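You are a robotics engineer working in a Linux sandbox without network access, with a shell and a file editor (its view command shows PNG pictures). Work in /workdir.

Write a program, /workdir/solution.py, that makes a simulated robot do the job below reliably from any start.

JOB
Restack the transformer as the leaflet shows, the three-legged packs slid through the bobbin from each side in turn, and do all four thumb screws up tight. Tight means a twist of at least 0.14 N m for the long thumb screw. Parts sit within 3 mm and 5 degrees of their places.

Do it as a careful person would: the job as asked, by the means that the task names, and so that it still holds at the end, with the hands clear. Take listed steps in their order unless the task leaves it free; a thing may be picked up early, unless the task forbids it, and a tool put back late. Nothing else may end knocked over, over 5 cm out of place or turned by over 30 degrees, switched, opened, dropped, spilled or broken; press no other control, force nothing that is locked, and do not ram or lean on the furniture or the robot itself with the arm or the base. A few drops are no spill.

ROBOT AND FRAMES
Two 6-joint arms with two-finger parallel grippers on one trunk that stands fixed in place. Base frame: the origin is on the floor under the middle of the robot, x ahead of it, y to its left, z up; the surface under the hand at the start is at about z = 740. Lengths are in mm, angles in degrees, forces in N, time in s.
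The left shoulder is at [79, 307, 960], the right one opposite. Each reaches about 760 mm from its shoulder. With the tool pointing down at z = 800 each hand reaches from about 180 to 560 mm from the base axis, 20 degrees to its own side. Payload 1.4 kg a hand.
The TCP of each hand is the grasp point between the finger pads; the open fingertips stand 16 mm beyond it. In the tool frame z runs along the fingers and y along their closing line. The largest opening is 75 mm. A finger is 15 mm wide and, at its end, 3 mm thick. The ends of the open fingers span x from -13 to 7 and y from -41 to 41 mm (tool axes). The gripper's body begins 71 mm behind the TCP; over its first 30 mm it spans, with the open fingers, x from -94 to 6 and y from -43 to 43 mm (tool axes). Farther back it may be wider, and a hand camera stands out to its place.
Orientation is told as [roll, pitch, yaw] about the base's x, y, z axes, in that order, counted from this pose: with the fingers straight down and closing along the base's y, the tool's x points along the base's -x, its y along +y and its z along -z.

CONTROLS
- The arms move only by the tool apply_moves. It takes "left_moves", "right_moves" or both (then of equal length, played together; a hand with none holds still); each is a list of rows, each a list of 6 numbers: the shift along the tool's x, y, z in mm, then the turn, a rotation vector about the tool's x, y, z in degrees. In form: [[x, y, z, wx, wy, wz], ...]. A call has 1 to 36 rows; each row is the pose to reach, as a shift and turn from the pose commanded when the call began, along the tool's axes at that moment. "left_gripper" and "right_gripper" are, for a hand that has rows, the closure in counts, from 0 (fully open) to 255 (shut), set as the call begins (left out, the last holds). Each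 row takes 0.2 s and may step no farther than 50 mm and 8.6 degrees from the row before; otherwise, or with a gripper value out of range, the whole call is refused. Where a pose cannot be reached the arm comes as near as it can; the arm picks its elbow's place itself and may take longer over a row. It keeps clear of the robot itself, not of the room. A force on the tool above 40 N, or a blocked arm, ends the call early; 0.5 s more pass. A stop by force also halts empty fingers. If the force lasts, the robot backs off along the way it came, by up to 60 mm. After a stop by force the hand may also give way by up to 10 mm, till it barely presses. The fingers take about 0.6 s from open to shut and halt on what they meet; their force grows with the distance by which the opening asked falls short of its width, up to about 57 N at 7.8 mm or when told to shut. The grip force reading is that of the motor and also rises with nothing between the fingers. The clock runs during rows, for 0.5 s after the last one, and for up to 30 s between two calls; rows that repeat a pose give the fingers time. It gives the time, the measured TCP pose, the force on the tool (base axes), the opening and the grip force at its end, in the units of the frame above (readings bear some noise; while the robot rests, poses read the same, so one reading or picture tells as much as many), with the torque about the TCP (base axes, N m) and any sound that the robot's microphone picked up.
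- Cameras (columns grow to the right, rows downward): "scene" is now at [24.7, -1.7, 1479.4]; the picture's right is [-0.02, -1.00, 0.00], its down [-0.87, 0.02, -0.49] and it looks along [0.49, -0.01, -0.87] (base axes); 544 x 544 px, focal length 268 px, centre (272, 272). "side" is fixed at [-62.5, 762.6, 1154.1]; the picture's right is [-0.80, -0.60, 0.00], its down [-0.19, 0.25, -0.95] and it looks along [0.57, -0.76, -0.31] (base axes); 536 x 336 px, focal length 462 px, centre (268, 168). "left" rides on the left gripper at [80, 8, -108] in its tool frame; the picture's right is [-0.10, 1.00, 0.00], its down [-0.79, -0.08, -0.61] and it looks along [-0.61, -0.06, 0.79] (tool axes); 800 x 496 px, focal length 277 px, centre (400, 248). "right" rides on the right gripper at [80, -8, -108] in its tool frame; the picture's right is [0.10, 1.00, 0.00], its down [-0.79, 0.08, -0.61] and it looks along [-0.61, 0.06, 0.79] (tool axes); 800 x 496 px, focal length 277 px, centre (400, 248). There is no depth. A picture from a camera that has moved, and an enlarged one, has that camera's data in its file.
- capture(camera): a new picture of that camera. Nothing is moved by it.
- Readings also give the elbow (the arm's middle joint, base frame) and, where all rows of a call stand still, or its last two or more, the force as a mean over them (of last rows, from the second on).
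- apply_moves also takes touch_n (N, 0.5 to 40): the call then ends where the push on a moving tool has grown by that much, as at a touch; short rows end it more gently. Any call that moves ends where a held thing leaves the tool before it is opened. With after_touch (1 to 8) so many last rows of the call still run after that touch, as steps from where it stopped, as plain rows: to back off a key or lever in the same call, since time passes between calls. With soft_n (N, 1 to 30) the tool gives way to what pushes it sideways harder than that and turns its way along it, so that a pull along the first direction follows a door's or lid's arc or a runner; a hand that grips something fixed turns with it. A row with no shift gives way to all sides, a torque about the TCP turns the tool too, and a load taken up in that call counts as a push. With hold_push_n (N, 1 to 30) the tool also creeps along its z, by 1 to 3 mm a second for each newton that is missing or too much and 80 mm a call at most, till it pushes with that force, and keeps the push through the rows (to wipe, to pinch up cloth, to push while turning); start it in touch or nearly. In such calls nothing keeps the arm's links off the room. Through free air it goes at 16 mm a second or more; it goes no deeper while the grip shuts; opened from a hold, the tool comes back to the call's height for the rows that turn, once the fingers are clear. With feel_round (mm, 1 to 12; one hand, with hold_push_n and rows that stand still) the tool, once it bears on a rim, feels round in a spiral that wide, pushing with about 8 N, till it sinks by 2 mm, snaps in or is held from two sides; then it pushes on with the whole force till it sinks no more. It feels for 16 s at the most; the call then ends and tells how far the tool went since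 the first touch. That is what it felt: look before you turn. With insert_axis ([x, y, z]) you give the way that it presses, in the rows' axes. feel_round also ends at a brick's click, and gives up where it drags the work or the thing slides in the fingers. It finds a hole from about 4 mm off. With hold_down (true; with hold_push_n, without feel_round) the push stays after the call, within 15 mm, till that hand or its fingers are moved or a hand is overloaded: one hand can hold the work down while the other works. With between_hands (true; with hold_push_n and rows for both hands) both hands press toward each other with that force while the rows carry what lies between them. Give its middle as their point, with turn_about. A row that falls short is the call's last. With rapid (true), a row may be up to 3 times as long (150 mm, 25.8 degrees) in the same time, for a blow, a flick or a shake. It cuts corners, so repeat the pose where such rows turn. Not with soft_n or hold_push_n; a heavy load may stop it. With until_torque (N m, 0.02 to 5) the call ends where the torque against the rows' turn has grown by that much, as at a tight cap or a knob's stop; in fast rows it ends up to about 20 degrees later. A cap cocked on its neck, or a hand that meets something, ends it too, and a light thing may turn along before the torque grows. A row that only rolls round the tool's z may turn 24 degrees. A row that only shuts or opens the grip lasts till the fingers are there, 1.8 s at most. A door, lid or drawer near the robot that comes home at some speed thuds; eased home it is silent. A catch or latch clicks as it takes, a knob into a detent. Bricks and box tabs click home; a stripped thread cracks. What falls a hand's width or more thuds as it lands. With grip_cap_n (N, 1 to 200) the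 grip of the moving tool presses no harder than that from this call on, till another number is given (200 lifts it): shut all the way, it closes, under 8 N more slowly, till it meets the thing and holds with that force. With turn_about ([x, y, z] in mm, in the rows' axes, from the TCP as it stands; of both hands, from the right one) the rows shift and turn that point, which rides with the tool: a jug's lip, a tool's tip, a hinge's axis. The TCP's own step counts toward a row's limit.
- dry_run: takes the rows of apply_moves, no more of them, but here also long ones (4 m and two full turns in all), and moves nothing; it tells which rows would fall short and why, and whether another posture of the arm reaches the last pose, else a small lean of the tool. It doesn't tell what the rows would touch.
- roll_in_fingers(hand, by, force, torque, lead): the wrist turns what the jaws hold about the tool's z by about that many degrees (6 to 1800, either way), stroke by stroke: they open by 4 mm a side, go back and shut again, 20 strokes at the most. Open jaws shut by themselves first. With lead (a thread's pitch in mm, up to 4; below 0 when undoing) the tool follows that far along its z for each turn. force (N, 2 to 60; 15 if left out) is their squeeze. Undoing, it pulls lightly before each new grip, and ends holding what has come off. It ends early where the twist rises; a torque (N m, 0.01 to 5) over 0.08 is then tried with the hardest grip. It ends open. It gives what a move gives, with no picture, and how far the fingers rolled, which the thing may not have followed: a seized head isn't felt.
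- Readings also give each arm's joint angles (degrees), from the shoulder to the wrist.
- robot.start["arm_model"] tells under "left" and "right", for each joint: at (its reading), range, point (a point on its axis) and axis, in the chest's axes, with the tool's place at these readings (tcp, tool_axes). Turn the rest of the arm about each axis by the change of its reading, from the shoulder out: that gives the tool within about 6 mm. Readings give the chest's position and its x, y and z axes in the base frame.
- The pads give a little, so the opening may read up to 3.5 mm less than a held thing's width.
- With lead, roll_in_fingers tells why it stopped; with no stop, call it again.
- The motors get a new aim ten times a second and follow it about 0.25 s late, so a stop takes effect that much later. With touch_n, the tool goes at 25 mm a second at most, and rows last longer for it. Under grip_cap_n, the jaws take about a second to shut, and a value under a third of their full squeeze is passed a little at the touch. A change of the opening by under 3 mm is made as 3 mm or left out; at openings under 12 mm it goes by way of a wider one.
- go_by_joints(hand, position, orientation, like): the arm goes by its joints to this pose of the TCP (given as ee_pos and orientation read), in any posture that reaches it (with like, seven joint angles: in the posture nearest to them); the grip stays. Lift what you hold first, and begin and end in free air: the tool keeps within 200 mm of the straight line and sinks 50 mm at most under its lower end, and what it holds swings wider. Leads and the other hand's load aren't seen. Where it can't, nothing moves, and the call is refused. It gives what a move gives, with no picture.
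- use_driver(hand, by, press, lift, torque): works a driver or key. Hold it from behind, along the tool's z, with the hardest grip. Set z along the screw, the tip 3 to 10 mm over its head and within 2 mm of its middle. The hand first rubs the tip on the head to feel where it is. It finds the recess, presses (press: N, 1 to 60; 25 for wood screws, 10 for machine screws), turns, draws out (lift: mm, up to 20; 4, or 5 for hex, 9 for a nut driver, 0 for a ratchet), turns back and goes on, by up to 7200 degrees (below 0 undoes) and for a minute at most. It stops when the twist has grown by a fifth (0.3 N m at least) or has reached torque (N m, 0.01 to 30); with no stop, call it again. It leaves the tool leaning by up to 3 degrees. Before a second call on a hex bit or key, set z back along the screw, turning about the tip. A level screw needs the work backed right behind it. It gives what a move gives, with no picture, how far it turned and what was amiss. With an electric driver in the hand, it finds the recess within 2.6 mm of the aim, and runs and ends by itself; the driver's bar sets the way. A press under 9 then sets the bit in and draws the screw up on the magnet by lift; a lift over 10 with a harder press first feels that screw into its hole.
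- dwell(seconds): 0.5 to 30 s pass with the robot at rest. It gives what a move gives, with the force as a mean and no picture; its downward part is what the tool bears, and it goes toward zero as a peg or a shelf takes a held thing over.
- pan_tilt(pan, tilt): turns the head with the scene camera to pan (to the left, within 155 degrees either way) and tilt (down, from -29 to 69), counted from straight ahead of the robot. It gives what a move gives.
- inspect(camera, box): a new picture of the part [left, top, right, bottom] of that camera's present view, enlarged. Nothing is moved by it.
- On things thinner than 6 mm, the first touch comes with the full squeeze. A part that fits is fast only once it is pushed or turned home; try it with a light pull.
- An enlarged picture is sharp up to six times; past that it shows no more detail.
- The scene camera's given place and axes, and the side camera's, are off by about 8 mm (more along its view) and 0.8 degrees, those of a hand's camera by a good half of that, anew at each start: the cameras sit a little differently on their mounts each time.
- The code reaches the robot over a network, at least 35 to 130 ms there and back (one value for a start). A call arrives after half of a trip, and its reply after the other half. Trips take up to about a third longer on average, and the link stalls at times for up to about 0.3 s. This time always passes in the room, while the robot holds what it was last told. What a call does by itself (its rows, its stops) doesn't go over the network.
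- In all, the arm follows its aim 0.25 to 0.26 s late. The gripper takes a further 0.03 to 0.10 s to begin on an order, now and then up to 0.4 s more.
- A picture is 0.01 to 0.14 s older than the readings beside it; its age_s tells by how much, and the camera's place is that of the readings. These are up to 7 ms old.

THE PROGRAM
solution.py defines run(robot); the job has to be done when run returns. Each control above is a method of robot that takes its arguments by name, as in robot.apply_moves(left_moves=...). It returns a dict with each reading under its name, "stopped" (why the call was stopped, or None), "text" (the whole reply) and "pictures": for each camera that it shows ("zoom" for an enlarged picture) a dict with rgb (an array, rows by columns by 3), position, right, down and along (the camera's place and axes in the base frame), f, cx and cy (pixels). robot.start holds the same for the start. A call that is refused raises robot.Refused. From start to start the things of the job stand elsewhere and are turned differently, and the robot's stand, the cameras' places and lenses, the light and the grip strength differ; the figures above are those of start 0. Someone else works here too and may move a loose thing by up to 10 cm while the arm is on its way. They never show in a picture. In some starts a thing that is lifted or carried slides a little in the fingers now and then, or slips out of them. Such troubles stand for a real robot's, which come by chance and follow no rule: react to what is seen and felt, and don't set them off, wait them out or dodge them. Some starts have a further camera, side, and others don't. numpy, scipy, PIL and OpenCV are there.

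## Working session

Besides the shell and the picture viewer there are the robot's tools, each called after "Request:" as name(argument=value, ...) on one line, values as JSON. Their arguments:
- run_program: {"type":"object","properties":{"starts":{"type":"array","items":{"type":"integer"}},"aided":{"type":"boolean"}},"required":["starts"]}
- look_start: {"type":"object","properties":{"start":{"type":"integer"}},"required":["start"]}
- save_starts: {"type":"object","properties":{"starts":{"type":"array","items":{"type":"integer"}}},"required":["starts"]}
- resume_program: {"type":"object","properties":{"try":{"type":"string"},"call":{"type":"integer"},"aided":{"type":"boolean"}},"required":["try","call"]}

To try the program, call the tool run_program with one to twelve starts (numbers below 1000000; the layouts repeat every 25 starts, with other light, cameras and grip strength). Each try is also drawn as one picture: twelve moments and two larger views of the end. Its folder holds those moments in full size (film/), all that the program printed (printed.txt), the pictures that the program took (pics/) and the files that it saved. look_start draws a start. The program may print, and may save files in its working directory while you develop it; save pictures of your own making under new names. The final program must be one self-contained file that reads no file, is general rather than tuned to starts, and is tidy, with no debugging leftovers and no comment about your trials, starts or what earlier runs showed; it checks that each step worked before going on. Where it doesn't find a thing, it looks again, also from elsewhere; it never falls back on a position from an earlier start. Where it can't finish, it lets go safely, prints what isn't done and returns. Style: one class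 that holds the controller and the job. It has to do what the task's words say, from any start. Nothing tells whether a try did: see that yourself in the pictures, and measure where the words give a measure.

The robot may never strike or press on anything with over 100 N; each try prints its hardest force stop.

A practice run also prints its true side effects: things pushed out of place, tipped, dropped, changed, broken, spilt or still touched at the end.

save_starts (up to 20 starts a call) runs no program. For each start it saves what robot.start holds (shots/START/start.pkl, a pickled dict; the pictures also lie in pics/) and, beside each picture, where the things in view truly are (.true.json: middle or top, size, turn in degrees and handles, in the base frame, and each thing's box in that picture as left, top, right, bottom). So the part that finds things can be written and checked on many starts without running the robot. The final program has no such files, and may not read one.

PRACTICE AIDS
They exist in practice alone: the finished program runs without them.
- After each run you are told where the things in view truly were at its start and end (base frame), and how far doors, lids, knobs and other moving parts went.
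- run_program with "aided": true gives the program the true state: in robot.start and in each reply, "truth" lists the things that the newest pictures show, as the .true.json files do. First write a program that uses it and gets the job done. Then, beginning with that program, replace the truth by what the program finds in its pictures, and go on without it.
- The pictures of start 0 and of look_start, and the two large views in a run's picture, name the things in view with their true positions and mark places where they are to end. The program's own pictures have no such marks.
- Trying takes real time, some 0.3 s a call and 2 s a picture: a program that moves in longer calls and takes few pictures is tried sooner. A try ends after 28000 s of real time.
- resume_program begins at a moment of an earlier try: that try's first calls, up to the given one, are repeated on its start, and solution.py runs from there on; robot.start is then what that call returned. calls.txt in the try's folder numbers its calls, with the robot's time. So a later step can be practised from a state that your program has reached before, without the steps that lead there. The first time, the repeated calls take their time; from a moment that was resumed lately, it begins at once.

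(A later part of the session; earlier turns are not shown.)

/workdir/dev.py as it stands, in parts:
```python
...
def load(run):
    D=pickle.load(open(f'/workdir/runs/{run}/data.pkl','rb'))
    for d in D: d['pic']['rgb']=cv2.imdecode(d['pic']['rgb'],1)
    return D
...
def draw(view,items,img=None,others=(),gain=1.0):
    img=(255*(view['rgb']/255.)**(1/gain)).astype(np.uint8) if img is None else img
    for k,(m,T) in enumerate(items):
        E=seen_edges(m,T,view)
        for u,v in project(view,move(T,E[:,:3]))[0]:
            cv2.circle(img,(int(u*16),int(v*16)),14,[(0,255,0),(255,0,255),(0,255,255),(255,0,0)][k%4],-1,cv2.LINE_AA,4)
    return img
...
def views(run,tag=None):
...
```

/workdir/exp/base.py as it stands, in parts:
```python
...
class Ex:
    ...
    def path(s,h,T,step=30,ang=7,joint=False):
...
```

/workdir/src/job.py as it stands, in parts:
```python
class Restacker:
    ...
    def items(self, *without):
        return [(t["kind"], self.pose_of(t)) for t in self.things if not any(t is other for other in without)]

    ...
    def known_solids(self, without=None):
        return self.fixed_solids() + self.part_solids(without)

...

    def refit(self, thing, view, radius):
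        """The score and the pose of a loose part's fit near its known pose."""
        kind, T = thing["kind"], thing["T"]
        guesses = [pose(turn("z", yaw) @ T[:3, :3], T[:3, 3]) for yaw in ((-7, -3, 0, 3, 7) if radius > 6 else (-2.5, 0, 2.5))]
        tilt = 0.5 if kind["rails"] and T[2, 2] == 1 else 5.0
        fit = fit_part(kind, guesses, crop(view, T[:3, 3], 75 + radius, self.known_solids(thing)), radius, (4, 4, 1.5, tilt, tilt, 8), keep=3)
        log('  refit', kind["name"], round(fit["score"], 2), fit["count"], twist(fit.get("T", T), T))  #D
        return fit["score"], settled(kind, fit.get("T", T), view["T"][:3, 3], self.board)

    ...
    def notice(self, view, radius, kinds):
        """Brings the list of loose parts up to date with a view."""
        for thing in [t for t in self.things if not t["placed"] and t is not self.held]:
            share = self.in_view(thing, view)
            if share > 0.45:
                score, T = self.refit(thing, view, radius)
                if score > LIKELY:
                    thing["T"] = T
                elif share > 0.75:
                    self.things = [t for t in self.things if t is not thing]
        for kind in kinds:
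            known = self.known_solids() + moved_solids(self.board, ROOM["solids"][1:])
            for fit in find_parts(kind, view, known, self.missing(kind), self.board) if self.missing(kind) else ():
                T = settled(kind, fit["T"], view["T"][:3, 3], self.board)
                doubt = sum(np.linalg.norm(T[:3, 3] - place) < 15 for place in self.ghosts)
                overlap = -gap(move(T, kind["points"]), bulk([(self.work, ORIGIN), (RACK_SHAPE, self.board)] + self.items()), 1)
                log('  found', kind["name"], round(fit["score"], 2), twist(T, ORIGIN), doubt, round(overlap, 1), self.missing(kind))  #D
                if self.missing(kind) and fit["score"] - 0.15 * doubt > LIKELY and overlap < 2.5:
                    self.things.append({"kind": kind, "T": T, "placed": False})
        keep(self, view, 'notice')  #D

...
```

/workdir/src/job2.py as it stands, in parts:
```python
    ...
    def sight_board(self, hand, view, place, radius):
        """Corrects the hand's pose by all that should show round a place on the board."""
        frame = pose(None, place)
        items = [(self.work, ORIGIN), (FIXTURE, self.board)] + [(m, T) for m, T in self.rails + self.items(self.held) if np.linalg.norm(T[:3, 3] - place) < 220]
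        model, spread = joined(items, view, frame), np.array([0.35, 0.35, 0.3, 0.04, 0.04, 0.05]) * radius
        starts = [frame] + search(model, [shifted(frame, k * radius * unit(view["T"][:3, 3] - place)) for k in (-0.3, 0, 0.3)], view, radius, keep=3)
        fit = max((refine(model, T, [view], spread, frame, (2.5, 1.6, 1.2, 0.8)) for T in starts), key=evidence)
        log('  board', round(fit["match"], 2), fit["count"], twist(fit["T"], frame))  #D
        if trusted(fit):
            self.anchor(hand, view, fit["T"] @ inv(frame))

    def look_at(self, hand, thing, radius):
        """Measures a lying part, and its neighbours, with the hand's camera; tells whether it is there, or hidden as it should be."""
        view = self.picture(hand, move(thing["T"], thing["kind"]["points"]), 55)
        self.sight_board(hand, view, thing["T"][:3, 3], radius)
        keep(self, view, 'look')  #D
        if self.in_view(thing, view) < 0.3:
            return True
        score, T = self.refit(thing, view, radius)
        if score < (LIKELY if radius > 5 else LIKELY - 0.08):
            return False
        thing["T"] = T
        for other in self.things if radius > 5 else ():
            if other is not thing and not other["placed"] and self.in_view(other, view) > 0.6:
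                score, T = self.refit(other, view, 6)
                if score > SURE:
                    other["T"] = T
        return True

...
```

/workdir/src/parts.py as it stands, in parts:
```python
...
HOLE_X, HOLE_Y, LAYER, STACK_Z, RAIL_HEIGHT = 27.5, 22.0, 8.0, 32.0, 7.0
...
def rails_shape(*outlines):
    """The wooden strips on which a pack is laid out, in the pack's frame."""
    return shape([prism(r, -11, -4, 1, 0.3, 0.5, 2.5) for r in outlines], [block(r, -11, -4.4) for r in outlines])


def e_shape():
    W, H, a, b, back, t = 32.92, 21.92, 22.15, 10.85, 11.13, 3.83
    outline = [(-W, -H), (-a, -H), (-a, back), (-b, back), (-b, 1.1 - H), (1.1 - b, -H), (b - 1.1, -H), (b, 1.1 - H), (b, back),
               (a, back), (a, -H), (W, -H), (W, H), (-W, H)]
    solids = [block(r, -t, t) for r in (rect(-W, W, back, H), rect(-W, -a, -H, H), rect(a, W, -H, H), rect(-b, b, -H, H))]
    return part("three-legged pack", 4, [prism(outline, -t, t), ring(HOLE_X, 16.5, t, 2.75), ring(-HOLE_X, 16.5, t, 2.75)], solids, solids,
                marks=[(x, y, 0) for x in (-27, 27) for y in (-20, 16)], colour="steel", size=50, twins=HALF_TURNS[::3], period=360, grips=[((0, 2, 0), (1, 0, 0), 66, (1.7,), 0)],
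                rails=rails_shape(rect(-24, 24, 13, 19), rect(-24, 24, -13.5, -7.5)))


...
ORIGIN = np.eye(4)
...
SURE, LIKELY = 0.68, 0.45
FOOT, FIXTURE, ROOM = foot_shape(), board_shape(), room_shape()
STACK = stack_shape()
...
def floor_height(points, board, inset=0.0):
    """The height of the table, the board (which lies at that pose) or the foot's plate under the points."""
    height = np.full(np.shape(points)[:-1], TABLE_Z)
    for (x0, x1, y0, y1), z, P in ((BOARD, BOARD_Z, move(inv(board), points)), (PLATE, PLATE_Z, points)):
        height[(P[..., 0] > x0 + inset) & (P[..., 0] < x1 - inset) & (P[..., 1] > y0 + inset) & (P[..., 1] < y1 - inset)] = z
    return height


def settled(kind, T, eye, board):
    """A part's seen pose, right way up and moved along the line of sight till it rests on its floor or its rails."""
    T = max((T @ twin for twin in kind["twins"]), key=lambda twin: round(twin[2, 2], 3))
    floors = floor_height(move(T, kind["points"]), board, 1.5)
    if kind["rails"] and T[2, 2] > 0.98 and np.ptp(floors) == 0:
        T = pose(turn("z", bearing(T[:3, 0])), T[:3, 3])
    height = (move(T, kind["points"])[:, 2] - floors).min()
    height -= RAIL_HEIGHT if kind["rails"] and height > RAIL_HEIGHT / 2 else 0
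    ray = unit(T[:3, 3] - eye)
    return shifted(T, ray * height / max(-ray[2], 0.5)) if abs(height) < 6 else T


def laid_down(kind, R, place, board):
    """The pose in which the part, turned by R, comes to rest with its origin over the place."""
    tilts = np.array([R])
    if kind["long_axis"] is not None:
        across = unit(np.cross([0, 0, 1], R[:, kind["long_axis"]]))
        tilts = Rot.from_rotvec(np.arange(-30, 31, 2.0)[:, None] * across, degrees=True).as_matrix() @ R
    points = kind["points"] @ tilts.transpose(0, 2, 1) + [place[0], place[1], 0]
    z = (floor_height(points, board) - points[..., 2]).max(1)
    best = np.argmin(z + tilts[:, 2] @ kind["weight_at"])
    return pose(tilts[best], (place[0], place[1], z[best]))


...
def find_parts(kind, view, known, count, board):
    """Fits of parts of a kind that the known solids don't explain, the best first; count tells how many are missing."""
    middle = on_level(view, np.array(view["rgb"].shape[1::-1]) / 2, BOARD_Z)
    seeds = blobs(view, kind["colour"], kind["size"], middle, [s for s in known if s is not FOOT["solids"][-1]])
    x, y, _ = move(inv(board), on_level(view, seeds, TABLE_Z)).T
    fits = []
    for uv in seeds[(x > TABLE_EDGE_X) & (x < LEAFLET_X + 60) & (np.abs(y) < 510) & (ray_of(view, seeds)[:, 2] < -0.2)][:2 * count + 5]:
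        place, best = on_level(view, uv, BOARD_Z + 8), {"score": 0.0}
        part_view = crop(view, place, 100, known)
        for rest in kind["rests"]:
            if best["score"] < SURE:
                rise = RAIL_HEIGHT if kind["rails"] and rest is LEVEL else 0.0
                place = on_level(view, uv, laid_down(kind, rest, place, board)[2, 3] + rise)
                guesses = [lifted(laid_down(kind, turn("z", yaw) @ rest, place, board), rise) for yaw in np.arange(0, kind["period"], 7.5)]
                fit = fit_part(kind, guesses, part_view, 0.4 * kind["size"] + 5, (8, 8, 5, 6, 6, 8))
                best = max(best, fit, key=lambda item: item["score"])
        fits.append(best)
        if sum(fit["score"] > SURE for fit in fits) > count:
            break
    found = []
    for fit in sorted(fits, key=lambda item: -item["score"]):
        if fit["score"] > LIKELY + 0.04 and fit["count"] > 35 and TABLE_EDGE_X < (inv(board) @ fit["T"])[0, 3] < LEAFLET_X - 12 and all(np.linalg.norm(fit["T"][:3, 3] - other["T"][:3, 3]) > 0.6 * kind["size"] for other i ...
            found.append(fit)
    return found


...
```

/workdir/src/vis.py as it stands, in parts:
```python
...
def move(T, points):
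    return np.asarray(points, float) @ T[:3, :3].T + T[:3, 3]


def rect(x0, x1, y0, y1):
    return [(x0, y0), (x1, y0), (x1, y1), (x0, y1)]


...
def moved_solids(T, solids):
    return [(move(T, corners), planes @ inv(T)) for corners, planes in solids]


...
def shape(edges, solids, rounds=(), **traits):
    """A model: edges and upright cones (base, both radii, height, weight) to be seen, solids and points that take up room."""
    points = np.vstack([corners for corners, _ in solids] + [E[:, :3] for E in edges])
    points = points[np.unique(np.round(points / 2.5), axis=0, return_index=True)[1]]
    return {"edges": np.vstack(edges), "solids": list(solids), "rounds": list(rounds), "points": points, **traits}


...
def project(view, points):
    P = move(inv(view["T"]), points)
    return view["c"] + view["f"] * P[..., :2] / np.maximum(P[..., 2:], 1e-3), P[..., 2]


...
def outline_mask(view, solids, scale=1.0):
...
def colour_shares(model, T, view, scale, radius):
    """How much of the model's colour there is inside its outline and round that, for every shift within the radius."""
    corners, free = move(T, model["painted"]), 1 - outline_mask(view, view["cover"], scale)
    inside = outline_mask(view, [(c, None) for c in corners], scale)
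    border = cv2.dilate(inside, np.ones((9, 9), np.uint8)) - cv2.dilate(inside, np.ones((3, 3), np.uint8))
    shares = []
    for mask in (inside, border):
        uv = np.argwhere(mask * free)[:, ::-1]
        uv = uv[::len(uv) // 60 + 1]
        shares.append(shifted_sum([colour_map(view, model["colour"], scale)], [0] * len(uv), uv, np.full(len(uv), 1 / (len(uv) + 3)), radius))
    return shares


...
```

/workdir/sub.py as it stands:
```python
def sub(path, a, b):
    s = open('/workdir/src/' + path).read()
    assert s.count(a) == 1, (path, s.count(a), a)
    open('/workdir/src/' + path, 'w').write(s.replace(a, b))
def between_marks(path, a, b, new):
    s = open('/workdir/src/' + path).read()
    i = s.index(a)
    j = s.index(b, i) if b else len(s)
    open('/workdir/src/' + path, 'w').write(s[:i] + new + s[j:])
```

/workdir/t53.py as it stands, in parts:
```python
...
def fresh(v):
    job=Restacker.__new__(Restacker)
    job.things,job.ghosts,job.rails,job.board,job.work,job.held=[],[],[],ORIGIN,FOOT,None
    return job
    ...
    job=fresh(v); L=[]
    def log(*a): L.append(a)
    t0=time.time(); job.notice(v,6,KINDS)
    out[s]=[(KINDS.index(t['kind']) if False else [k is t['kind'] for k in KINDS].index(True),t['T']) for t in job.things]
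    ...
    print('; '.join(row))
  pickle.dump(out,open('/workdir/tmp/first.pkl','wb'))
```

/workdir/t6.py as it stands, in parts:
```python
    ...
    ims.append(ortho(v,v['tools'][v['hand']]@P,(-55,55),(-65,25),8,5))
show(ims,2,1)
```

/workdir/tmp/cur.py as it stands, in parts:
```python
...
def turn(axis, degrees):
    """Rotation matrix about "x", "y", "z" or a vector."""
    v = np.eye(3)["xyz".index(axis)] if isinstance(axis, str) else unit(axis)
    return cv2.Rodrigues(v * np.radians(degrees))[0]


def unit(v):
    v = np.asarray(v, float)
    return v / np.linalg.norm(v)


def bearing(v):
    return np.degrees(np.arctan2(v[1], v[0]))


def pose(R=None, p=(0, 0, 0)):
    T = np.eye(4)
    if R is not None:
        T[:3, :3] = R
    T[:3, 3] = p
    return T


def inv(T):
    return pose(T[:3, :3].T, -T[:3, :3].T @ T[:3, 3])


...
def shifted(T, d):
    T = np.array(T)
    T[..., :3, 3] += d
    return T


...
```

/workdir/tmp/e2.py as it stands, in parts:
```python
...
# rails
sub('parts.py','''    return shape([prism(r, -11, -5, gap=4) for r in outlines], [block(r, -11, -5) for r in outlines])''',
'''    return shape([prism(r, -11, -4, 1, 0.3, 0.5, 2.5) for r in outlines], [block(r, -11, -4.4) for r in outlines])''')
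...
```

```bash
cd /workdir && cat > tmp/e3.py <<'EOF'
import sys; sys.path.insert(0,'/workdir')
from sub import *
between_marks('parts.py','def settled(','def laid_down(','')
sub('job.py','''    def refit(self, thing, view, radius):''','''    def settled(self, kind, T, view):
        """A part's seen pose, right way up and moved along the line of sight till it rests on its floor or its rails."""
        T = max((T @ twin for twin in kind["twins"]), key=lambda twin: round(twin[2, 2], 3))
        floors = floor_height(move(T, kind["points"]), self.board, 1.5)
        if kind["rails"] and T[2, 2] > 0.98 and np.ptp(floors) == 0:
            T = pose(turn("z", bearing(T[:3, 0])), T[:3, 3])
        height, ray = (move(T, kind["points"])[:, 2] - floors).min(), unit(T[:3, 3] - view["T"][:3, 3])
        if kind["rails"] and (height > RAIL_HEIGHT / 2 or not self.rails or any(np.linalg.norm((T - R)[:2, 3]) < 8 for _, R in self.rails)):
            height -= RAIL_HEIGHT
        return shifted(T, ray * height / max(-ray[2], 0.5)) if abs(height) < 6 else T

    def refit(self, thing, view, radius):''')
sub('job.py','settled(kind, fit.get("T", T), view["T"][:3, 3], self.board)','self.settled(kind, fit.get("T", T), view)')
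sub('job.py','settled(kind, fit["T"], view["T"][:3, 3], self.board)','self.settled(kind, fit["T"], view)')
sub('job.py','overlap < 2.5','overlap < 1.8')
sub('job.py','(4, 4, 1.5, tilt, tilt, 8)','(4, 4, 2, tilt, tilt, 8)')
sub('parts.py','(8, 8, 5, 6, 6, 8)','(8, 8, 3, 6, 6, 8)')
sub('vis.py','''    corners, free = move(T, model["painted"]), 1 - outline_mask(view, view["cover"], scale)
''','''    corners = move(T, model["painted"])
    free = 1 - outline_mask(view, [item for item in view["cover"] if item[0][:, 2].max() > corners[..., 2].mean()], scale)
''')
EOF
python3 tmp/e3.py; python3 - <<'EOF'
s=open('/workdir/t53.py').read()
s=s.replace("    def log(*a): L.append(a)\n","    import off; off.log=lambda *a: L.append(a)\n")
open('/workdir/t53.py','w').write(s)
EOF
python3 t53.py | cut -c1-700
```

```text
== 0 15s [0, 0, 0, 0, 1]
bob 0.82 (0.5 0.1 0.6); thr 0.89 (0.1 -0.9 -0.2); thr 0.87 (0.1 0.9 -0.2); thr 0.80 (-0.1 -0.7 -0.2); thr 0.76 (0.1 0.8 -0.2); str 0.82 (0.4 0.4 -0.2); str 0.79 (0.2 0.5 -0.2); str 0.76 (-0.0 -0.3 -0.2); str 0.75 (-0.0 -0.5 -0.2); bra 0.81 (2.1 0.4 -6.9); bra 0.71 (2.3 -0.6 -5.8); thu 0.62 (-0.6 0.6 -0.1); thu 0.61 (-0.7 -0.0 0.2); thu 0.56 (0.6 -0.1 -0.0)
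== 2 12s [0, 0, 0, 0, 0]
bob 0.79 (0.3 0.1 -0.0); thr 0.91 (0.1 -1.0 -0.2); thr 0.86 (0.1 0.9 -0.2); thr 0.81 (-0.0 -0.7 -0.2); thr 0.79 (0.1 0.8 -0.2); str 0.83 (0.3 0.4 -0.2); str 0.79 (0.2 0.5 -0.2); str 0.77 (0.0 -0.3 -0.2); str 0.73 (0.2 -0.4 -0.2); Xstr 0.61 GHOST@-22,-65 o0.5; Xstr 0.61 GHOST@23,-279 o1.1; Xstr 0.54 GHOST@-160,-308 o-1.0; bra 0.76 (-2.5 2.0 -6.5); bra 0.71 GHOST@6,-406 o-1.0; thu 0.71 (0.3 0.5 0.4); thu 0.71 (0.0 0.0 0.5); thu 0.68 (-0.2 -1.2 -0.3); thu 0.64 (0.9 -0.6 0.5)
== 3 13s [0, 0, 0, 0, 0]
bob 0.83 (0.1 0.0 0.1); thr 0.86 (0.1 -1.0 -0.2); thr 0.85 (0.1 0.9 -0.2); thr 0.80 (0.1 0.8 -0.2); thr 0.78 (-0.0 -0.8 -0.2); str 0.81 (0.2 0.4 -0.2); str 0.76 (-0.0 -0.5 -0.2); str 0.74 (0.2 -0.3 -0.2); str 0.70 (0.1 0.6 -0.2); bra 0.78 (1.1 -2.4 -6.6); bra 0.72 (-2.2 -0.2 -6.2); thu 0.81 (-0.4 -0.1 0.7); thu 0.73 (0.4 -1.3 0.1); thu 0.72 (1.1 -0.2 -0.4); thu 0.63 (-0.4 0.5 0.2)
== 5 13s [0, 0, 0, 0, 1]
bob 0.78 (0.1 0.1 0.0); thr 0.89 (-0.0 -0.6 -0.2); thr 0.87 (0.0 0.7 -0.2); thr 0.86 (-0.1 -0.7 -0.2); thr 0.76 (0.0 0.6 -0.2); str 0.85 (0.2 0.5 -0.2); str 0.82 (0.3 0.4 -0.2); str 0.78 (-0.1 -0.4 -0.2); str 0.75 (-0.1 -0.5 -0.2); bra 0.81 (1.7 0.4 -6.9); bra 0.79 (-0.8 2.8 -6.9); thu 0.64 (1.1 0.1 -0.1); thu 0.63 (-0.2 -0.2 -1.9); thu 0.60 (-0.5 -0.1 0.7)
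== 9 14s [0, 0, 0, 0, 2]
bob 1.03 (0.1 -0.0 0.2); thr 0.87 (-0.1 -0.7 -0.2); thr 0.84 (0.0 -0.9 -0.2); thr 0.78 (-0.0 0.7 -0.2); thr 0.78 (0.0 0.8 -0.2); str 0.84 (0.4 0.5 -0.2); str 0.83 (0.2 0.5 -0.2); str 0.77 (-0.1 -0.5 -0.2); str 0.77 (-0.1 -0.4 -0.2); Xstr 0.66 GHOST@184,214 o-1.0; bra 0.82 (-2.1 1.9 -7.0); bra 0.75 (1.2 -2.0 -5.5); thu 0.77 (-0.2 0.2 0.8); thu 0.59 (-0.6 -0.6 0.6)
== 10 13s [0, 0, 0, 0, 1]
bob 0.81 (0.2 -0.1 0.1); thr 0.87 (0.0 -0.9 -0.2); thr 0.83 (0.1 1.0 -0.2); thr 0.79 (0.0 0.8 -0.2); thr 0.79 (-0.1 -0.8 -0.2); str 0.86 (-0.1 -0.6 -0.2); str 0.80 (0.3 0.5 -0.2); str 0.77 (0.4 -0.4 -0.2); str 0.71 (0.1 0.6 -0.2); Xstr 0.52 GHOST@83,-194 o-1.0; Xstr 0.50 GHOST@-46,-20 o4.0; bra 0.80 (-0.0 -2.4 -6.5); bra 0.75 (0.5 -6.5 3.2); thu 0.65 (0.1 1.0 0.2); thu 0.65 (-0.2 -0.8 0.5); thu 0.54 (-0.7 -0.8 0.2)
== 11 17s [0, 0, 0, 0, 0]
bob 0.77 (0.1 -0.1 0.3); thr 0.88 (0.0 -0.9 -0.2); thr 0.85 (0.1 1.0 -0.2); thr 0.77 (-0.2 -0.7 -0.2); thr 0.74 (0.1 0.8 -0.2); str 0.83 (0.3 0.5 -0.2); str 0.81 (-0.2 -0.6 -0.2); str 0.76 (-0.1 -0.3 -0.2); str 0.74 (0.1 0.6 -0.2); bra 0.80 (-1.0 -2.7 -6.9); bra 0.62 GHOST@23,398 o-1.0; thu 0.68 (-0.3 0.1 1.3); thu 0.65 (-0.1 -0.9 0.2); thu 0.60 (0.0 -0.6 0.9); thu 0.55 (0.3 0.0 0.4)
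```

```bash
cd /workdir && cat > tmp/e4.py <<'EOF'
import sys; sys.path.insert(0,'/workdir')
from sub import *
sub('job.py','''        for kind in kinds:
            known = self.known_solids() +''','''        self.discover(view, kinds)

    def discover(self, view, kinds):
        """Lists the missing parts that a view shows; a place where a part was sought in vain counts for less."""
        for kind in kinds:
            known = self.known_solids() +''')
sub('job2.py','''                if score > SURE:
                    other["T"] = T
        return True''','''                if score > LIKELY + 0.1:
                    other["T"] = T
        self.discover(view, [thing["kind"]] if radius > 5 else [])
        return True''')
sub('parts.py','rails_shape(rect(-24, 24, 13, 19), rect(-24, 24, -13.5, -7.5))','rails_shape(rect(-24, 24, 12.7, 18.7), rect(-24, 24, -13.8, -7.8))')
EOF
python3 tmp/e4.py; cat > t54.py <<'EOF'
import off
from off import *
from t53 import fresh
first=pickle.load(open('/workdir/tmp/first.pkl','rb'))
rng=np.random.default_rng(0)
L=[]; off.log=lambda *a: L.append(a)
for s in [int(a) for a in sys.argv[1:]]:
    V=views(f'031_start{s}'); V=[v for v in V if v['tag'] in ('look','screened','lost')]
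    F=first[s]
    for v in V:
        # target = loose thing nearest to the picture's middle
        loose=[t for t in v['things'] if not t['placed']]
        if not loose: continue
        tg=min(loose,key=lambda t:np.linalg.norm(project(v,move(t['T'],(0,0,-27*(t['kind']==4))))[0]-np.array(v['rgb'].shape[1::-1])/2)+(1e4 if project(v,t['T'][:3,3])[1]<30 else 0))
        if tg['kind'] not in (3,4) : continue
        res=[]
        for k in range(3):
            job=fresh(v); job.work=STACK if not any(t['kind'] in (1,2) for t in v['things']) else FOOT
            job.rails=[(KINDS[i]['rails'],pose(turn('z',bearing(T[:3,0])),(*T[:2,3],-11))) for i,T in F if i in (1,2)]
            for t in v['things']:
                near=[T for i,T in F if i==t['kind'] and np.linalg.norm(T[:3,3]-t['T'][:3,3])<12]
                job.things.append(dict(t,kind=KINDS[t['kind']],T=near[0] if near and not t['placed'] else t['T']))
                if t is tg: target=job.things[-1]
            d=rng.normal(0,3,3)*(k>0); w=dict(v,T=shifted(v['T'],d),cache={},cover=moved_solids(pose(None,d),v['cover']))
            def anchor(hand,view,T): view['T']=inv(T)@view['T']; view['cover']=moved_solids(inv(T),view['cover'])
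            job.anchor=anchor; L.clear(); t0=time.time()
            job.sight_board('right',w,target['T'][:3,3],12)
            b=[a for a in L if a[0]=='  board'][0]
            sc,T=job.refit(target,w,12)
            raw=[a for a in L if a[0]=='  refit'][0][4]
            rel=move(inv(w['T']),T[:3,3])-move(inv(v['T']),tg['T'][:3,3])
            res.append('m%.2f n%d dz%.1f s%.2f rel(%.1f %.1f %.1f)'%(b[1],b[2],raw[2],sc,*rel))
        print(s,v['call'],tg['kind'],tg['T'][:2,3].round(),' | '.join(res),'%.1fs'%(time.time()-t0))
EOF
python3 t54.py 2 5 | cut -c1-190 | head -64
```

```text
2 368 3 [   6. -406.] m0.42 n262 dz0.1 s0.58 rel(-2.9 -4.9 -6.2) | m0.44 n257 dz-0.7 s0.59 rel(-3.1 -6.0 -2.8) | m0.40 n272 dz-0.5 s0.58 rel(-2.8 -4.1 -6.1) 0.2s
2 373 3 [  20. -412.] m0.63 n292 dz-0.1 s0.83 rel(0.0 0.0 -0.1) | m0.63 n289 dz-0.0 s0.83 rel(0.0 -0.0 0.0) | m0.64 n285 dz-0.1 s0.83 rel(0.0 0.0 -0.0) 0.2s
2 376 3 [  19. -411.] m0.65 n186 dz-0.1 s0.77 rel(0.0 0.1 -0.5) | m0.66 n186 dz-0.3 s0.77 rel(0.0 0.3 -1.1) | m0.65 n184 dz-0.3 s0.77 rel(0.0 0.3 -1.1) 0.2s
2 411 3 [-75. 318.] m0.53 n263 dz0.1 s0.67 rel(0.3 -1.0 2.7) | m0.55 n259 dz0.3 s0.66 rel(0.3 -1.2 3.2) | m0.53 n260 dz0.1 s0.67 rel(0.3 -1.1 2.8) 0.2s
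2 413 3 [-74. 320.] m0.54 n176 dz1.0 s0.62 rel(0.2 0.2 -0.2) | m0.53 n167 dz0.2 s0.62 rel(0.1 0.0 0.7) | m0.50 n169 dz0.4 s0.54 rel(-0.3 1.4 -3.8) 0.2s
2 438 4 [-161. -329.] m0.54 n320 dz1.2 s0.69 rel(0.0 -1.4 5.1) | m0.55 n329 dz-0.2 s0.59 rel(0.1 -1.2 6.0) | m0.51 n310 dz0.6 s0.69 rel(0.0 -1.1 3.9) 0.2s
2 440 4 [-161. -329.] m0.53 n184 dz0.7 s0.64 rel(0.0 -0.2 2.1) | m0.53 n183 dz0.3 s0.64 rel(0.0 -0.1 0.9) | m0.54 n192 dz1.0 s0.64 rel(0.0 -0.2 2.7) 0.2s
2 480 4 [ -25. -276.] m0.49 n537 dz-0.1 s0.77 rel(-0.0 -0.6 4.7) | m0.49 n568 dz-0.0 s0.77 rel(-0.0 -0.6 4.7) | m0.44 n513 dz0.5 s0.76 rel(0.0 -0.4 3.1) 0.3s
2 482 4 [ -25. -275.] m0.47 n416 dz0.7 s0.70 rel(-0.0 -0.5 6.0) | m0.49 n402 dz0.2 s0.54 rel(0.0 -0.5 5.2) | m0.49 n390 dz0.7 s0.69 rel(0.1 -0.2 2.2) 0.2s
2 514 4 [  38. -298.] m0.50 n457 dz-0.5 s0.69 rel(-0.0 0.5 -0.6) | m0.50 n456 dz-0.5 s0.69 rel(-0.0 0.5 -0.4) | m0.51 n455 dz-0.6 s0.68 rel(-0.0 0.5 -0.7) 0.3s
2 517 4 [  39. -297.] m0.58 n384 dz-0.0 s0.73 rel(0.0 -0.0 0.4) | m0.58 n385 dz0.1 s0.73 rel(0.0 -0.1 0.7) | m0.57 n371 dz0.1 s0.73 rel(-0.0 0.0 -0.6) 0.2s
2 521 4 [  40. -297.] m0.50 n465 dz0.2 s0.61 rel(-0.0 -0.1 0.3) | m0.50 n461 dz0.3 s0.69 rel(0.0 -0.6 1.7) | m0.50 n459 dz0.3 s0.60 rel(-0.0 -0.1 0.5) 0.3s
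2 523 4 [  40. -297.] m0.50 n351 dz0.8 s0.63 rel(0.0 0.2 -1.7) | m0.50 n351 dz0.9 s0.63 rel(0.0 0.2 -1.6) | m0.48 n352 dz1.3 s0.63 rel(0.0 0.1 -0.8) 0.2s
2 556 4 [  78. -262.] m0.62 n818 dz-0.4 s0.58 rel(-0.0 0.3 -0.9) | m0.62 n823 dz-0.4 s0.58 rel(-0.0 0.3 -0.9) | m0.62 n796 dz-0.5 s0.57 rel(-0.0 0.2 -0.6) 0.4s
2 558 4 [  78. -264.] m0.58 n322 dz-0.3 s0.58 rel(0.0 0.1 -1.2) | m0.60 n320 dz-0.2 s0.52 rel(0.0 0.0 -0.6) | m0.58 n322 dz-0.6 s0.51 rel(0.1 0.1 -1.8) 0.2s
2 575 4 [-127.  -91.] m0.51 n360 dz-0.5 s0.58 rel(0.0 0.1 -0.7) | m0.44 n361 dz-0.1 s0.64 rel(0.0 -0.4 1.3) | m0.51 n360 dz-0.6 s0.57 rel(0.1 -0.1 -0.6) 0.3s
2 577 4 [-127.  -90.] m0.50 n304 dz-0.2 s0.65 rel(0.0 -0.2 -1.9) | m0.43 n311 dz-0.7 s0.61 rel(-0.1 0.0 1.0) | m0.50 n297 dz-0.4 s0.65 rel(0.0 -0.2 -2.2) 0.2s
5 293 3 [-120. -371.] m0.34 n312 dz-0.1 s0.72 rel(-0.1 -0.7 -0.1) | m0.51 n306 dz0.3 s0.68 rel(-0.5 0.9 -4.3) | m0.30 n351 dz-1.0 s0.75 rel(0.0 -0.1 -1.5) 0.3s
5 298 3 [-40. 427.] m0.72 n172 dz-0.6 s0.81 rel(-0.2 0.7 -2.5) | m0.71 n172 dz-1.2 s0.81 rel(-0.3 0.8 -3.1) | m0.69 n171 dz-0.2 s0.82 rel(-0.1 0.4 -1.5) 0.2s
5 300 3 [-41. 428.] m0.70 n146 dz-0.7 s0.77 rel(-0.1 0.3 -1.8) | m0.70 n142 dz-1.3 s0.76 rel(-0.2 0.4 -2.6) | m0.73 n129 dz-0.6 s0.77 rel(-0.1 0.2 -1.6) 0.2s
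5 313 3 [-110.  -58.] m0.59 n269 dz-0.1 s0.67 rel(-0.0 -0.1 0.2) | m0.59 n271 dz-0.0 s0.67 rel(-0.1 -0.1 0.5) | m0.61 n254 dz-0.2 s0.67 rel(-0.0 0.0 -0.2) 0.2s
5 315 3 [-111.  -58.] m0.56 n200 dz-0.9 s0.67 rel(0.1 0.3 -1.8) | m0.56 n198 dz-0.9 s0.67 rel(0.1 0.2 -1.5) | m0.54 n170 dz-0.9 s0.67 rel(0.1 0.3 -1.6) 0.2s
5 378 3 [-120. -373.] m0.54 n214 dz-0.5 s0.73 rel(0.2 -0.2 0.5) | m0.54 n213 dz-0.6 s0.72 rel(0.2 -0.1 0.4) | m0.54 n214 dz-0.6 s0.72 rel(0.2 -0.1 0.2) 0.2s
5 380 3 [-120. -374.] m0.50 n157 dz0.2 s0.62 rel(0.0 0.1 -0.3) | m0.48 n170 dz0.3 s0.63 rel(0.0 0.0 -0.0) | m0.49 n170 dz0.3 s0.62 rel(0.0 0.0 -0.1) 0.2s
5 397 4 [ 158. -317.] m0.52 n460 dz-1.0 s0.64 rel(-0.1 -2.4 5.0) | m0.50 n431 dz-1.0 s0.64 rel(-0.1 -2.3 4.7) | m0.52 n458 dz-1.0 s0.64 rel(-0.1 -2.3 4.9) 0.3s
5 399 4 [ 156. -318.] m0.50 n345 dz0.3 s0.64 rel(-0.4 -1.2 9.6) | m0.45 n342 dz0.5 s0.65 rel(-0.4 -1.3 10.3) | m0.44 n348 dz0.6 s0.62 rel(-0.4 -1.6 12.1) 0.2s
5 406 4 [ 100. -316.] m0.50 n313 dz0.4 s0.62 rel(-0.4 -1.3 4.8) | m0.41 n282 dz-0.1 s0.19 rel(0.5 -0.4 -3.7) | m0.49 n322 dz0.3 s0.59 rel(-0.3 -1.0 3.6) 0.2s
5 408 4 [ 100. -317.] m0.44 n191 dz0.6 s0.62 rel(-0.4 -0.6 3.3) | m0.60 n196 dz1.0 s0.66 rel(-0.2 -0.5 2.9) | m0.44 n178 dz1.0 s0.61 rel(-0.3 -0.6 3.6) 0.2s
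5 424 4 [-113.  -91.] m0.50 n380 dz-0.0 s0.71 rel(-0.1 0.1 -1.0) | m0.52 n386 dz-0.2 s0.71 rel(-0.0 -0.5 1.8) | m0.49 n358 dz-0.6 s0.70 rel(-0.1 -0.2 0.0) 0.3s
5 426 4 [-112.  -92.] m0.47 n237 dz-0.4 s0.59 rel(-0.1 0.4 0.3) | m0.47 n232 dz-1.1 s0.59 rel(-0.1 0.6 -0.7) | m0.47 n232 dz-1.2 s0.59 rel(-0.1 0.6 -0.8) 0.2s
5 457 4 [ 155. -321.] m0.50 n392 dz-0.1 s0.67 rel(-0.3 -2.9 11.3) | m0.33 n384 dz-0.4 s0.55 rel(-0.4 -0.1 0.4) | m0.50 n382 dz-0.2 s0.67 rel(-0.3 -2.8 11.1) 0.3s
5 459 4 [ 153. -324.] m0.49 n280 dz-0.1 s0.44 rel(0.5 0.1 -0.2) | m0.50 n275 dz-0.6 s0.43 rel(0.7 -2.9 9.3) | m0.46 n278 dz0.2 s0.55 rel(-0.0 -0.3 2.3) 0.2s
5 463 4 [ 155. -319.] m0.46 n319 dz-0.6 s0.59 rel(-0.3 -0.1 0.2) | m0.43 n326 dz0.2 s0.51 rel(-0.0 -0.2 0.8) | m0.47 n314 dz0.3 s0.48 rel(-0.7 0.2 -1.6) 0.2s
5 465 4 [ 155. -317.] m0.43 n221 dz-0.4 s0.46 rel(0.1 0.1 -0.5) | m0.43 n232 dz-0.4 s0.45 rel(0.0 0.1 -0.5) | m0.39 n229 dz-0.5 s0.49 rel(-0.4 -0.8 -5.2) 0.2s
5 474 4 [ 161. -204.] m0.64 n265 dz-0.5 s0.64 rel(0.0 0.1 -0.2) | m0.64 n262 dz-0.5 s0.64 rel(0.0 0.1 -0.3) | m0.64 n260 dz-0.4 s0.63 rel(0.0 -0.0 0.1) 0.3s
5 477 4 [ 161. -208.] m0.72 n212 dz0.3 s0.58 rel(0.0 -0.4 1.1) | m0.70 n182 dz0.3 s0.60 rel(0.0 -0.5 1.2) | m0.72 n214 dz0.3 s0.59 rel(0.0 -0.5 1.2) 0.2s
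5 479 4 [ 161. -208.] m0.43 n54 dz0.1 s0.22 rel(7.9 9.0 20.2) | m0.42 n55 dz0.2 s0.25 rel(8.1 9.1 19.7) | m0.67 n56 dz-0.0 s0.58 rel(4.3 -3.0 1.1) 0.1s
5 487 4 [ 155. -319.] m0.47 n335 dz-1.0 s0.67 rel(0.1 -4.7 12.0) | m0.48 n346 dz-0.9 s0.69 rel(0.1 -4.7 12.3) | m0.36 n327 dz-1.8 s0.54 rel(0.3 -2.3 1.1) 0.2s
5 489 4 [ 152. -322.] m0.46 n280 dz0.7 s0.51 rel(-0.2 -4.4 10.7) | m0.41 n286 dz-0.7 s0.62 rel(-0.4 -4.2 7.8) | m0.43 n266 dz-0.2 s0.50 rel(-0.1 -3.6 6.2) 0.2s
5 496 4 [ 155. -319.] m0.48 n350 dz-0.6 s0.59 rel(-0.1 -2.5 11.1) | m0.48 n349 dz-0.8 s0.59 rel(-0.1 -2.4 10.9) | m0.48 n372 dz-0.6 s0.59 rel(-0.1 -2.5 11.1) 0.2s
5 498 4 [ 153. -320.] m0.43 n215 dz0.2 s0.50 rel(0.9 -2.4 12.0) | m0.35 n219 dz0.1 s0.43 rel(0.8 1.1 -11.5) | m0.43 n212 dz0.2 s0.50 rel(0.8 -1.2 14.0) 0.2s
5 501 4 [ 161. -208.] m0.46 n266 dz0.1 s0.27 rel(-4.9 6.5 4.4) | m0.46 n260 dz0.1 s0.29 rel(-4.0 7.1 4.1) | m0.47 n265 dz0.1 s0.27 rel(-4.1 6.9 4.8) 0.2s
5 505 4 [ 158. -202.] m0.49 n271 dz0.2 s0.22 rel(-0.9 3.1 4.6) | m0.46 n272 dz0.0 s0.28 rel(-0.4 3.1 4.3) | m0.43 n265 dz-0.2 s0.21 rel(0.3 1.3 0.4) 0.2s
5 507 4 [ 156. -203.] m0.39 n195 dz-0.1 s0.17 rel(-0.8 -0.0 -0.4) | m0.41 n198 dz-0.5 s0.16 rel(-0.6 -0.2 -2.1) | m0.41 n197 dz-0.2 s0.14 rel(-0.2 1.6 -1.2) 0.1s
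5 523 4 [-110.  -61.] m0.60 n263 dz0.4 s0.71 rel(0.0 -0.2 0.7) | m0.60 n263 dz0.5 s0.71 rel(0.0 -0.2 0.7) | m0.61 n245 dz0.4 s0.71 rel(0.0 -0.2 0.7) 0.3s
5 525 4 [-111.  -62.] m0.55 n181 dz-0.6 s0.66 rel(-0.0 0.2 -1.4) | m0.55 n180 dz-0.6 s0.66 rel(-0.0 0.2 -1.4) | m0.54 n178 dz-1.0 s0.65 rel(-0.0 0.4 -2.5) 0.3s
5 554 4 [ 153. -324.] m0.58 n302 dz0.2 s0.53 rel(0.8 -1.2 4.0) | m0.62 n354 dz-0.2 s0.53 rel(0.8 -1.3 4.5) | m0.55 n301 dz0.1 s0.52 rel(1.2 -1.3 4.2) 0.2s
5 556 4 [ 149. -325.] m0.42 n216 dz-0.0 s0.48 rel(-0.1 -0.0 1.5) | m0.38 n224 dz0.2 s0.50 rel(0.1 -0.9 7.4) | m0.43 n211 dz0.1 s0.51 rel(0.1 -0.0 0.5) 0.2s
5 560 4 [ 154. -318.] m0.50 n289 dz-0.4 s0.63 rel(-0.7 -2.4 11.8) | m0.51 n294 dz-0.6 s0.61 rel(-0.7 -2.4 11.9) | m0.51 n292 dz-0.4 s0.62 rel(-0.7 -2.4 11.8) 0.2s
5 562 4 [ 151. -322.] m0.37 n231 dz-0.4 s0.46 rel(-0.5 -1.3 -4.2) | m0.43 n222 dz0.1 s0.46 rel(0.1 -1.4 -1.4) | m0.43 n222 dz-0.6 s0.47 rel(-0.6 -1.7 0.6) 0.2s
5 566 4 [ 156. -319.] m0.50 n292 dz-0.7 s0.57 rel(1.2 -1.2 -0.2) | m0.50 n286 dz-0.7 s0.59 rel(1.2 -1.2 -0.3) | m0.50 n291 dz-0.7 s0.59 rel(1.2 -1.2 -0.3) 0.3s
5 568 4 [ 154. -320.] m0.39 n215 dz-0.2 s0.49 rel(1.6 -0.7 -1.0) | m0.38 n215 dz-0.1 s0.46 rel(0.1 -1.9 3.0) | m0.35 n215 dz-0.5 s0.49 rel(1.6 -0.8 -0.7) 0.3s
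5 572 4 [ 153. -322.] m0.51 n304 dz0.1 s0.51 rel(0.1 0.2 3.7) | m0.42 n319 dz-1.3 s0.63 rel(-0.3 -4.9 21.5) | m0.52 n304 dz-0.4 s0.47 rel(-0.6 -0.5 3.0) 0.3s
5 574 4 [ 149. -325.] m0.40 n213 dz-0.2 s0.52 rel(-0.5 -0.1 1.9) | m0.42 n212 dz0.6 s0.47 rel(0.0 0.3 -0.9) | m0.39 n214 dz0.1 s0.49 rel(-0.6 0.9 -6.5) 0.3s
5 578 4 [ 155. -318.] m0.52 n305 dz-0.1 s0.54 rel(-1.1 1.1 0.9) | m0.50 n303 dz-0.2 s0.59 rel(-0.3 0.0 -0.4) | m0.40 n320 dz-0.9 s0.65 rel(-0.8 -1.2 9.4) 0.3s
5 580 4 [ 154. -319.] m0.39 n221 dz-0.4 s0.50 rel(-0.1 -0.8 5.3) | m0.44 n213 dz-0.9 s0.54 rel(-0.3 -1.2 9.8) | m0.40 n209 dz-0.9 s0.46 rel(-0.0 -0.4 2.1) 0.3s
5 584 4 [ 156. -319.] m0.52 n287 dz-0.3 s0.63 rel(-0.2 -2.1 8.7) | m0.52 n284 dz-0.8 s0.64 rel(-0.2 -1.9 8.7) | m0.46 n281 dz-1.1 s0.62 rel(-0.2 -1.6 6.7) 0.3s
5 586 4 [ 154. -320.] m0.46 n211 dz0.4 s0.54 rel(-0.0 -1.1 9.5) | m0.52 n204 dz0.4 s0.43 rel(0.6 -0.4 7.9) | m0.47 n209 dz0.5 s0.44 rel(0.5 -0.8 11.4) 0.3s
5 590 4 [ 158. -315.] m0.62 n332 dz-0.5 s0.67 rel(-0.1 -1.1 4.7) | m0.63 n336 dz-0.5 s0.67 rel(-0.1 -1.1 4.7) | m0.63 n340 dz-0.5 s0.67 rel(-0.1 -1.1 4.6) 0.3s
5 592 4 [ 158. -315.] m0.49 n216 dz-0.8 s0.62 rel(-0.1 -0.1 4.8) | m0.49 n212 dz-0.7 s0.61 rel(-0.1 0.0 3.8) | m0.50 n214 dz-0.6 s0.61 rel(-0.1 -0.0 4.2) 0.3s
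5 626 4 [-106.  -63.] m0.63 n273 dz-0.0 s0.62 rel(-0.0 -0.3 0.9) | m0.63 n271 dz-0.0 s0.62 rel(-0.0 -0.3 0.9) | m0.64 n274 dz0.0 s0.64 rel(-0.0 -0.5 1.4) 0.4s
5 628 4 [-105.  -62.] m0.55 n197 dz-0.3 s0.59 rel(0.1 0.1 2.7) | m0.55 n182 dz0.2 s0.60 rel(0.0 -0.0 0.4) | m0.54 n182 dz-0.3 s0.61 rel(-0.0 0.1 -0.5) 0.3s
```

```bash
cd /workdir && python3 - <<'EOF'
from sub import *
sub('job2.py','for k in (-0.3, 0, 0.3)], view, radius, keep=3)','for k in (-0.6, -0.3, 0, 0.3, 0.6)], view, radius, keep=6)')
s=open('t54.py').read()
s=s.replace("for s in [int(a) for a in sys.argv[1:]]:","ims=[]\nfor s in [int(sys.argv[1])]:").replace("    F=first[s]","    F=first[s]; V=[v for v in V if str(v['call']) in sys.argv[2:]]")
s=s.replace("        print(s,v['call']","            if k==0: ims.append(draw(w,[(job.work,ORIGIN),(FIXTURE,ORIGIN)]+job.rails+job.items(target)+[(target['kind'],T)],gain=1.3))\n        print(s,v['call']")
open('t55.py','w').write(s+"\nshow(ims,2,1)\n")
EOF
python3 t55.py 5 457 459 560 505 | cut -c1-190
```

```text
5 457 4 [ 155. -321.] m0.52 n392 dz-0.2 s0.67 rel(-0.3 -2.8 11.1) | m0.35 n433 dz-0.6 s0.58 rel(-0.4 -0.3 1.6) | m0.54 n433 dz-0.2 s0.69 rel(-0.3 -2.8 11.1) 0.6s
5 459 4 [ 153. -324.] m0.49 n279 dz0.0 s0.49 rel(-0.1 -1.9 9.4) | m0.48 n278 dz-0.4 s0.44 rel(0.6 -0.1 0.5) | m0.47 n279 dz0.1 s0.54 rel(-0.0 -0.2 1.6) 0.5s
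5 505 4 [ 158. -202.] m0.49 n271 dz0.2 s0.22 rel(-0.9 3.1 4.6) | m0.48 n264 dz-0.1 s0.22 rel(-0.6 3.1 4.6) | m0.48 n263 dz0.2 s0.20 rel(-0.0 1.5 1.3) 0.4s
5 560 4 [ 154. -318.] m0.50 n289 dz-0.4 s0.63 rel(-0.7 -2.4 11.8) | m0.50 n286 dz-0.4 s0.63 rel(-0.7 -2.4 11.8) | m0.51 n293 dz-0.4 s0.63 rel(-0.7 -2.4 11.8) 0.5s
```

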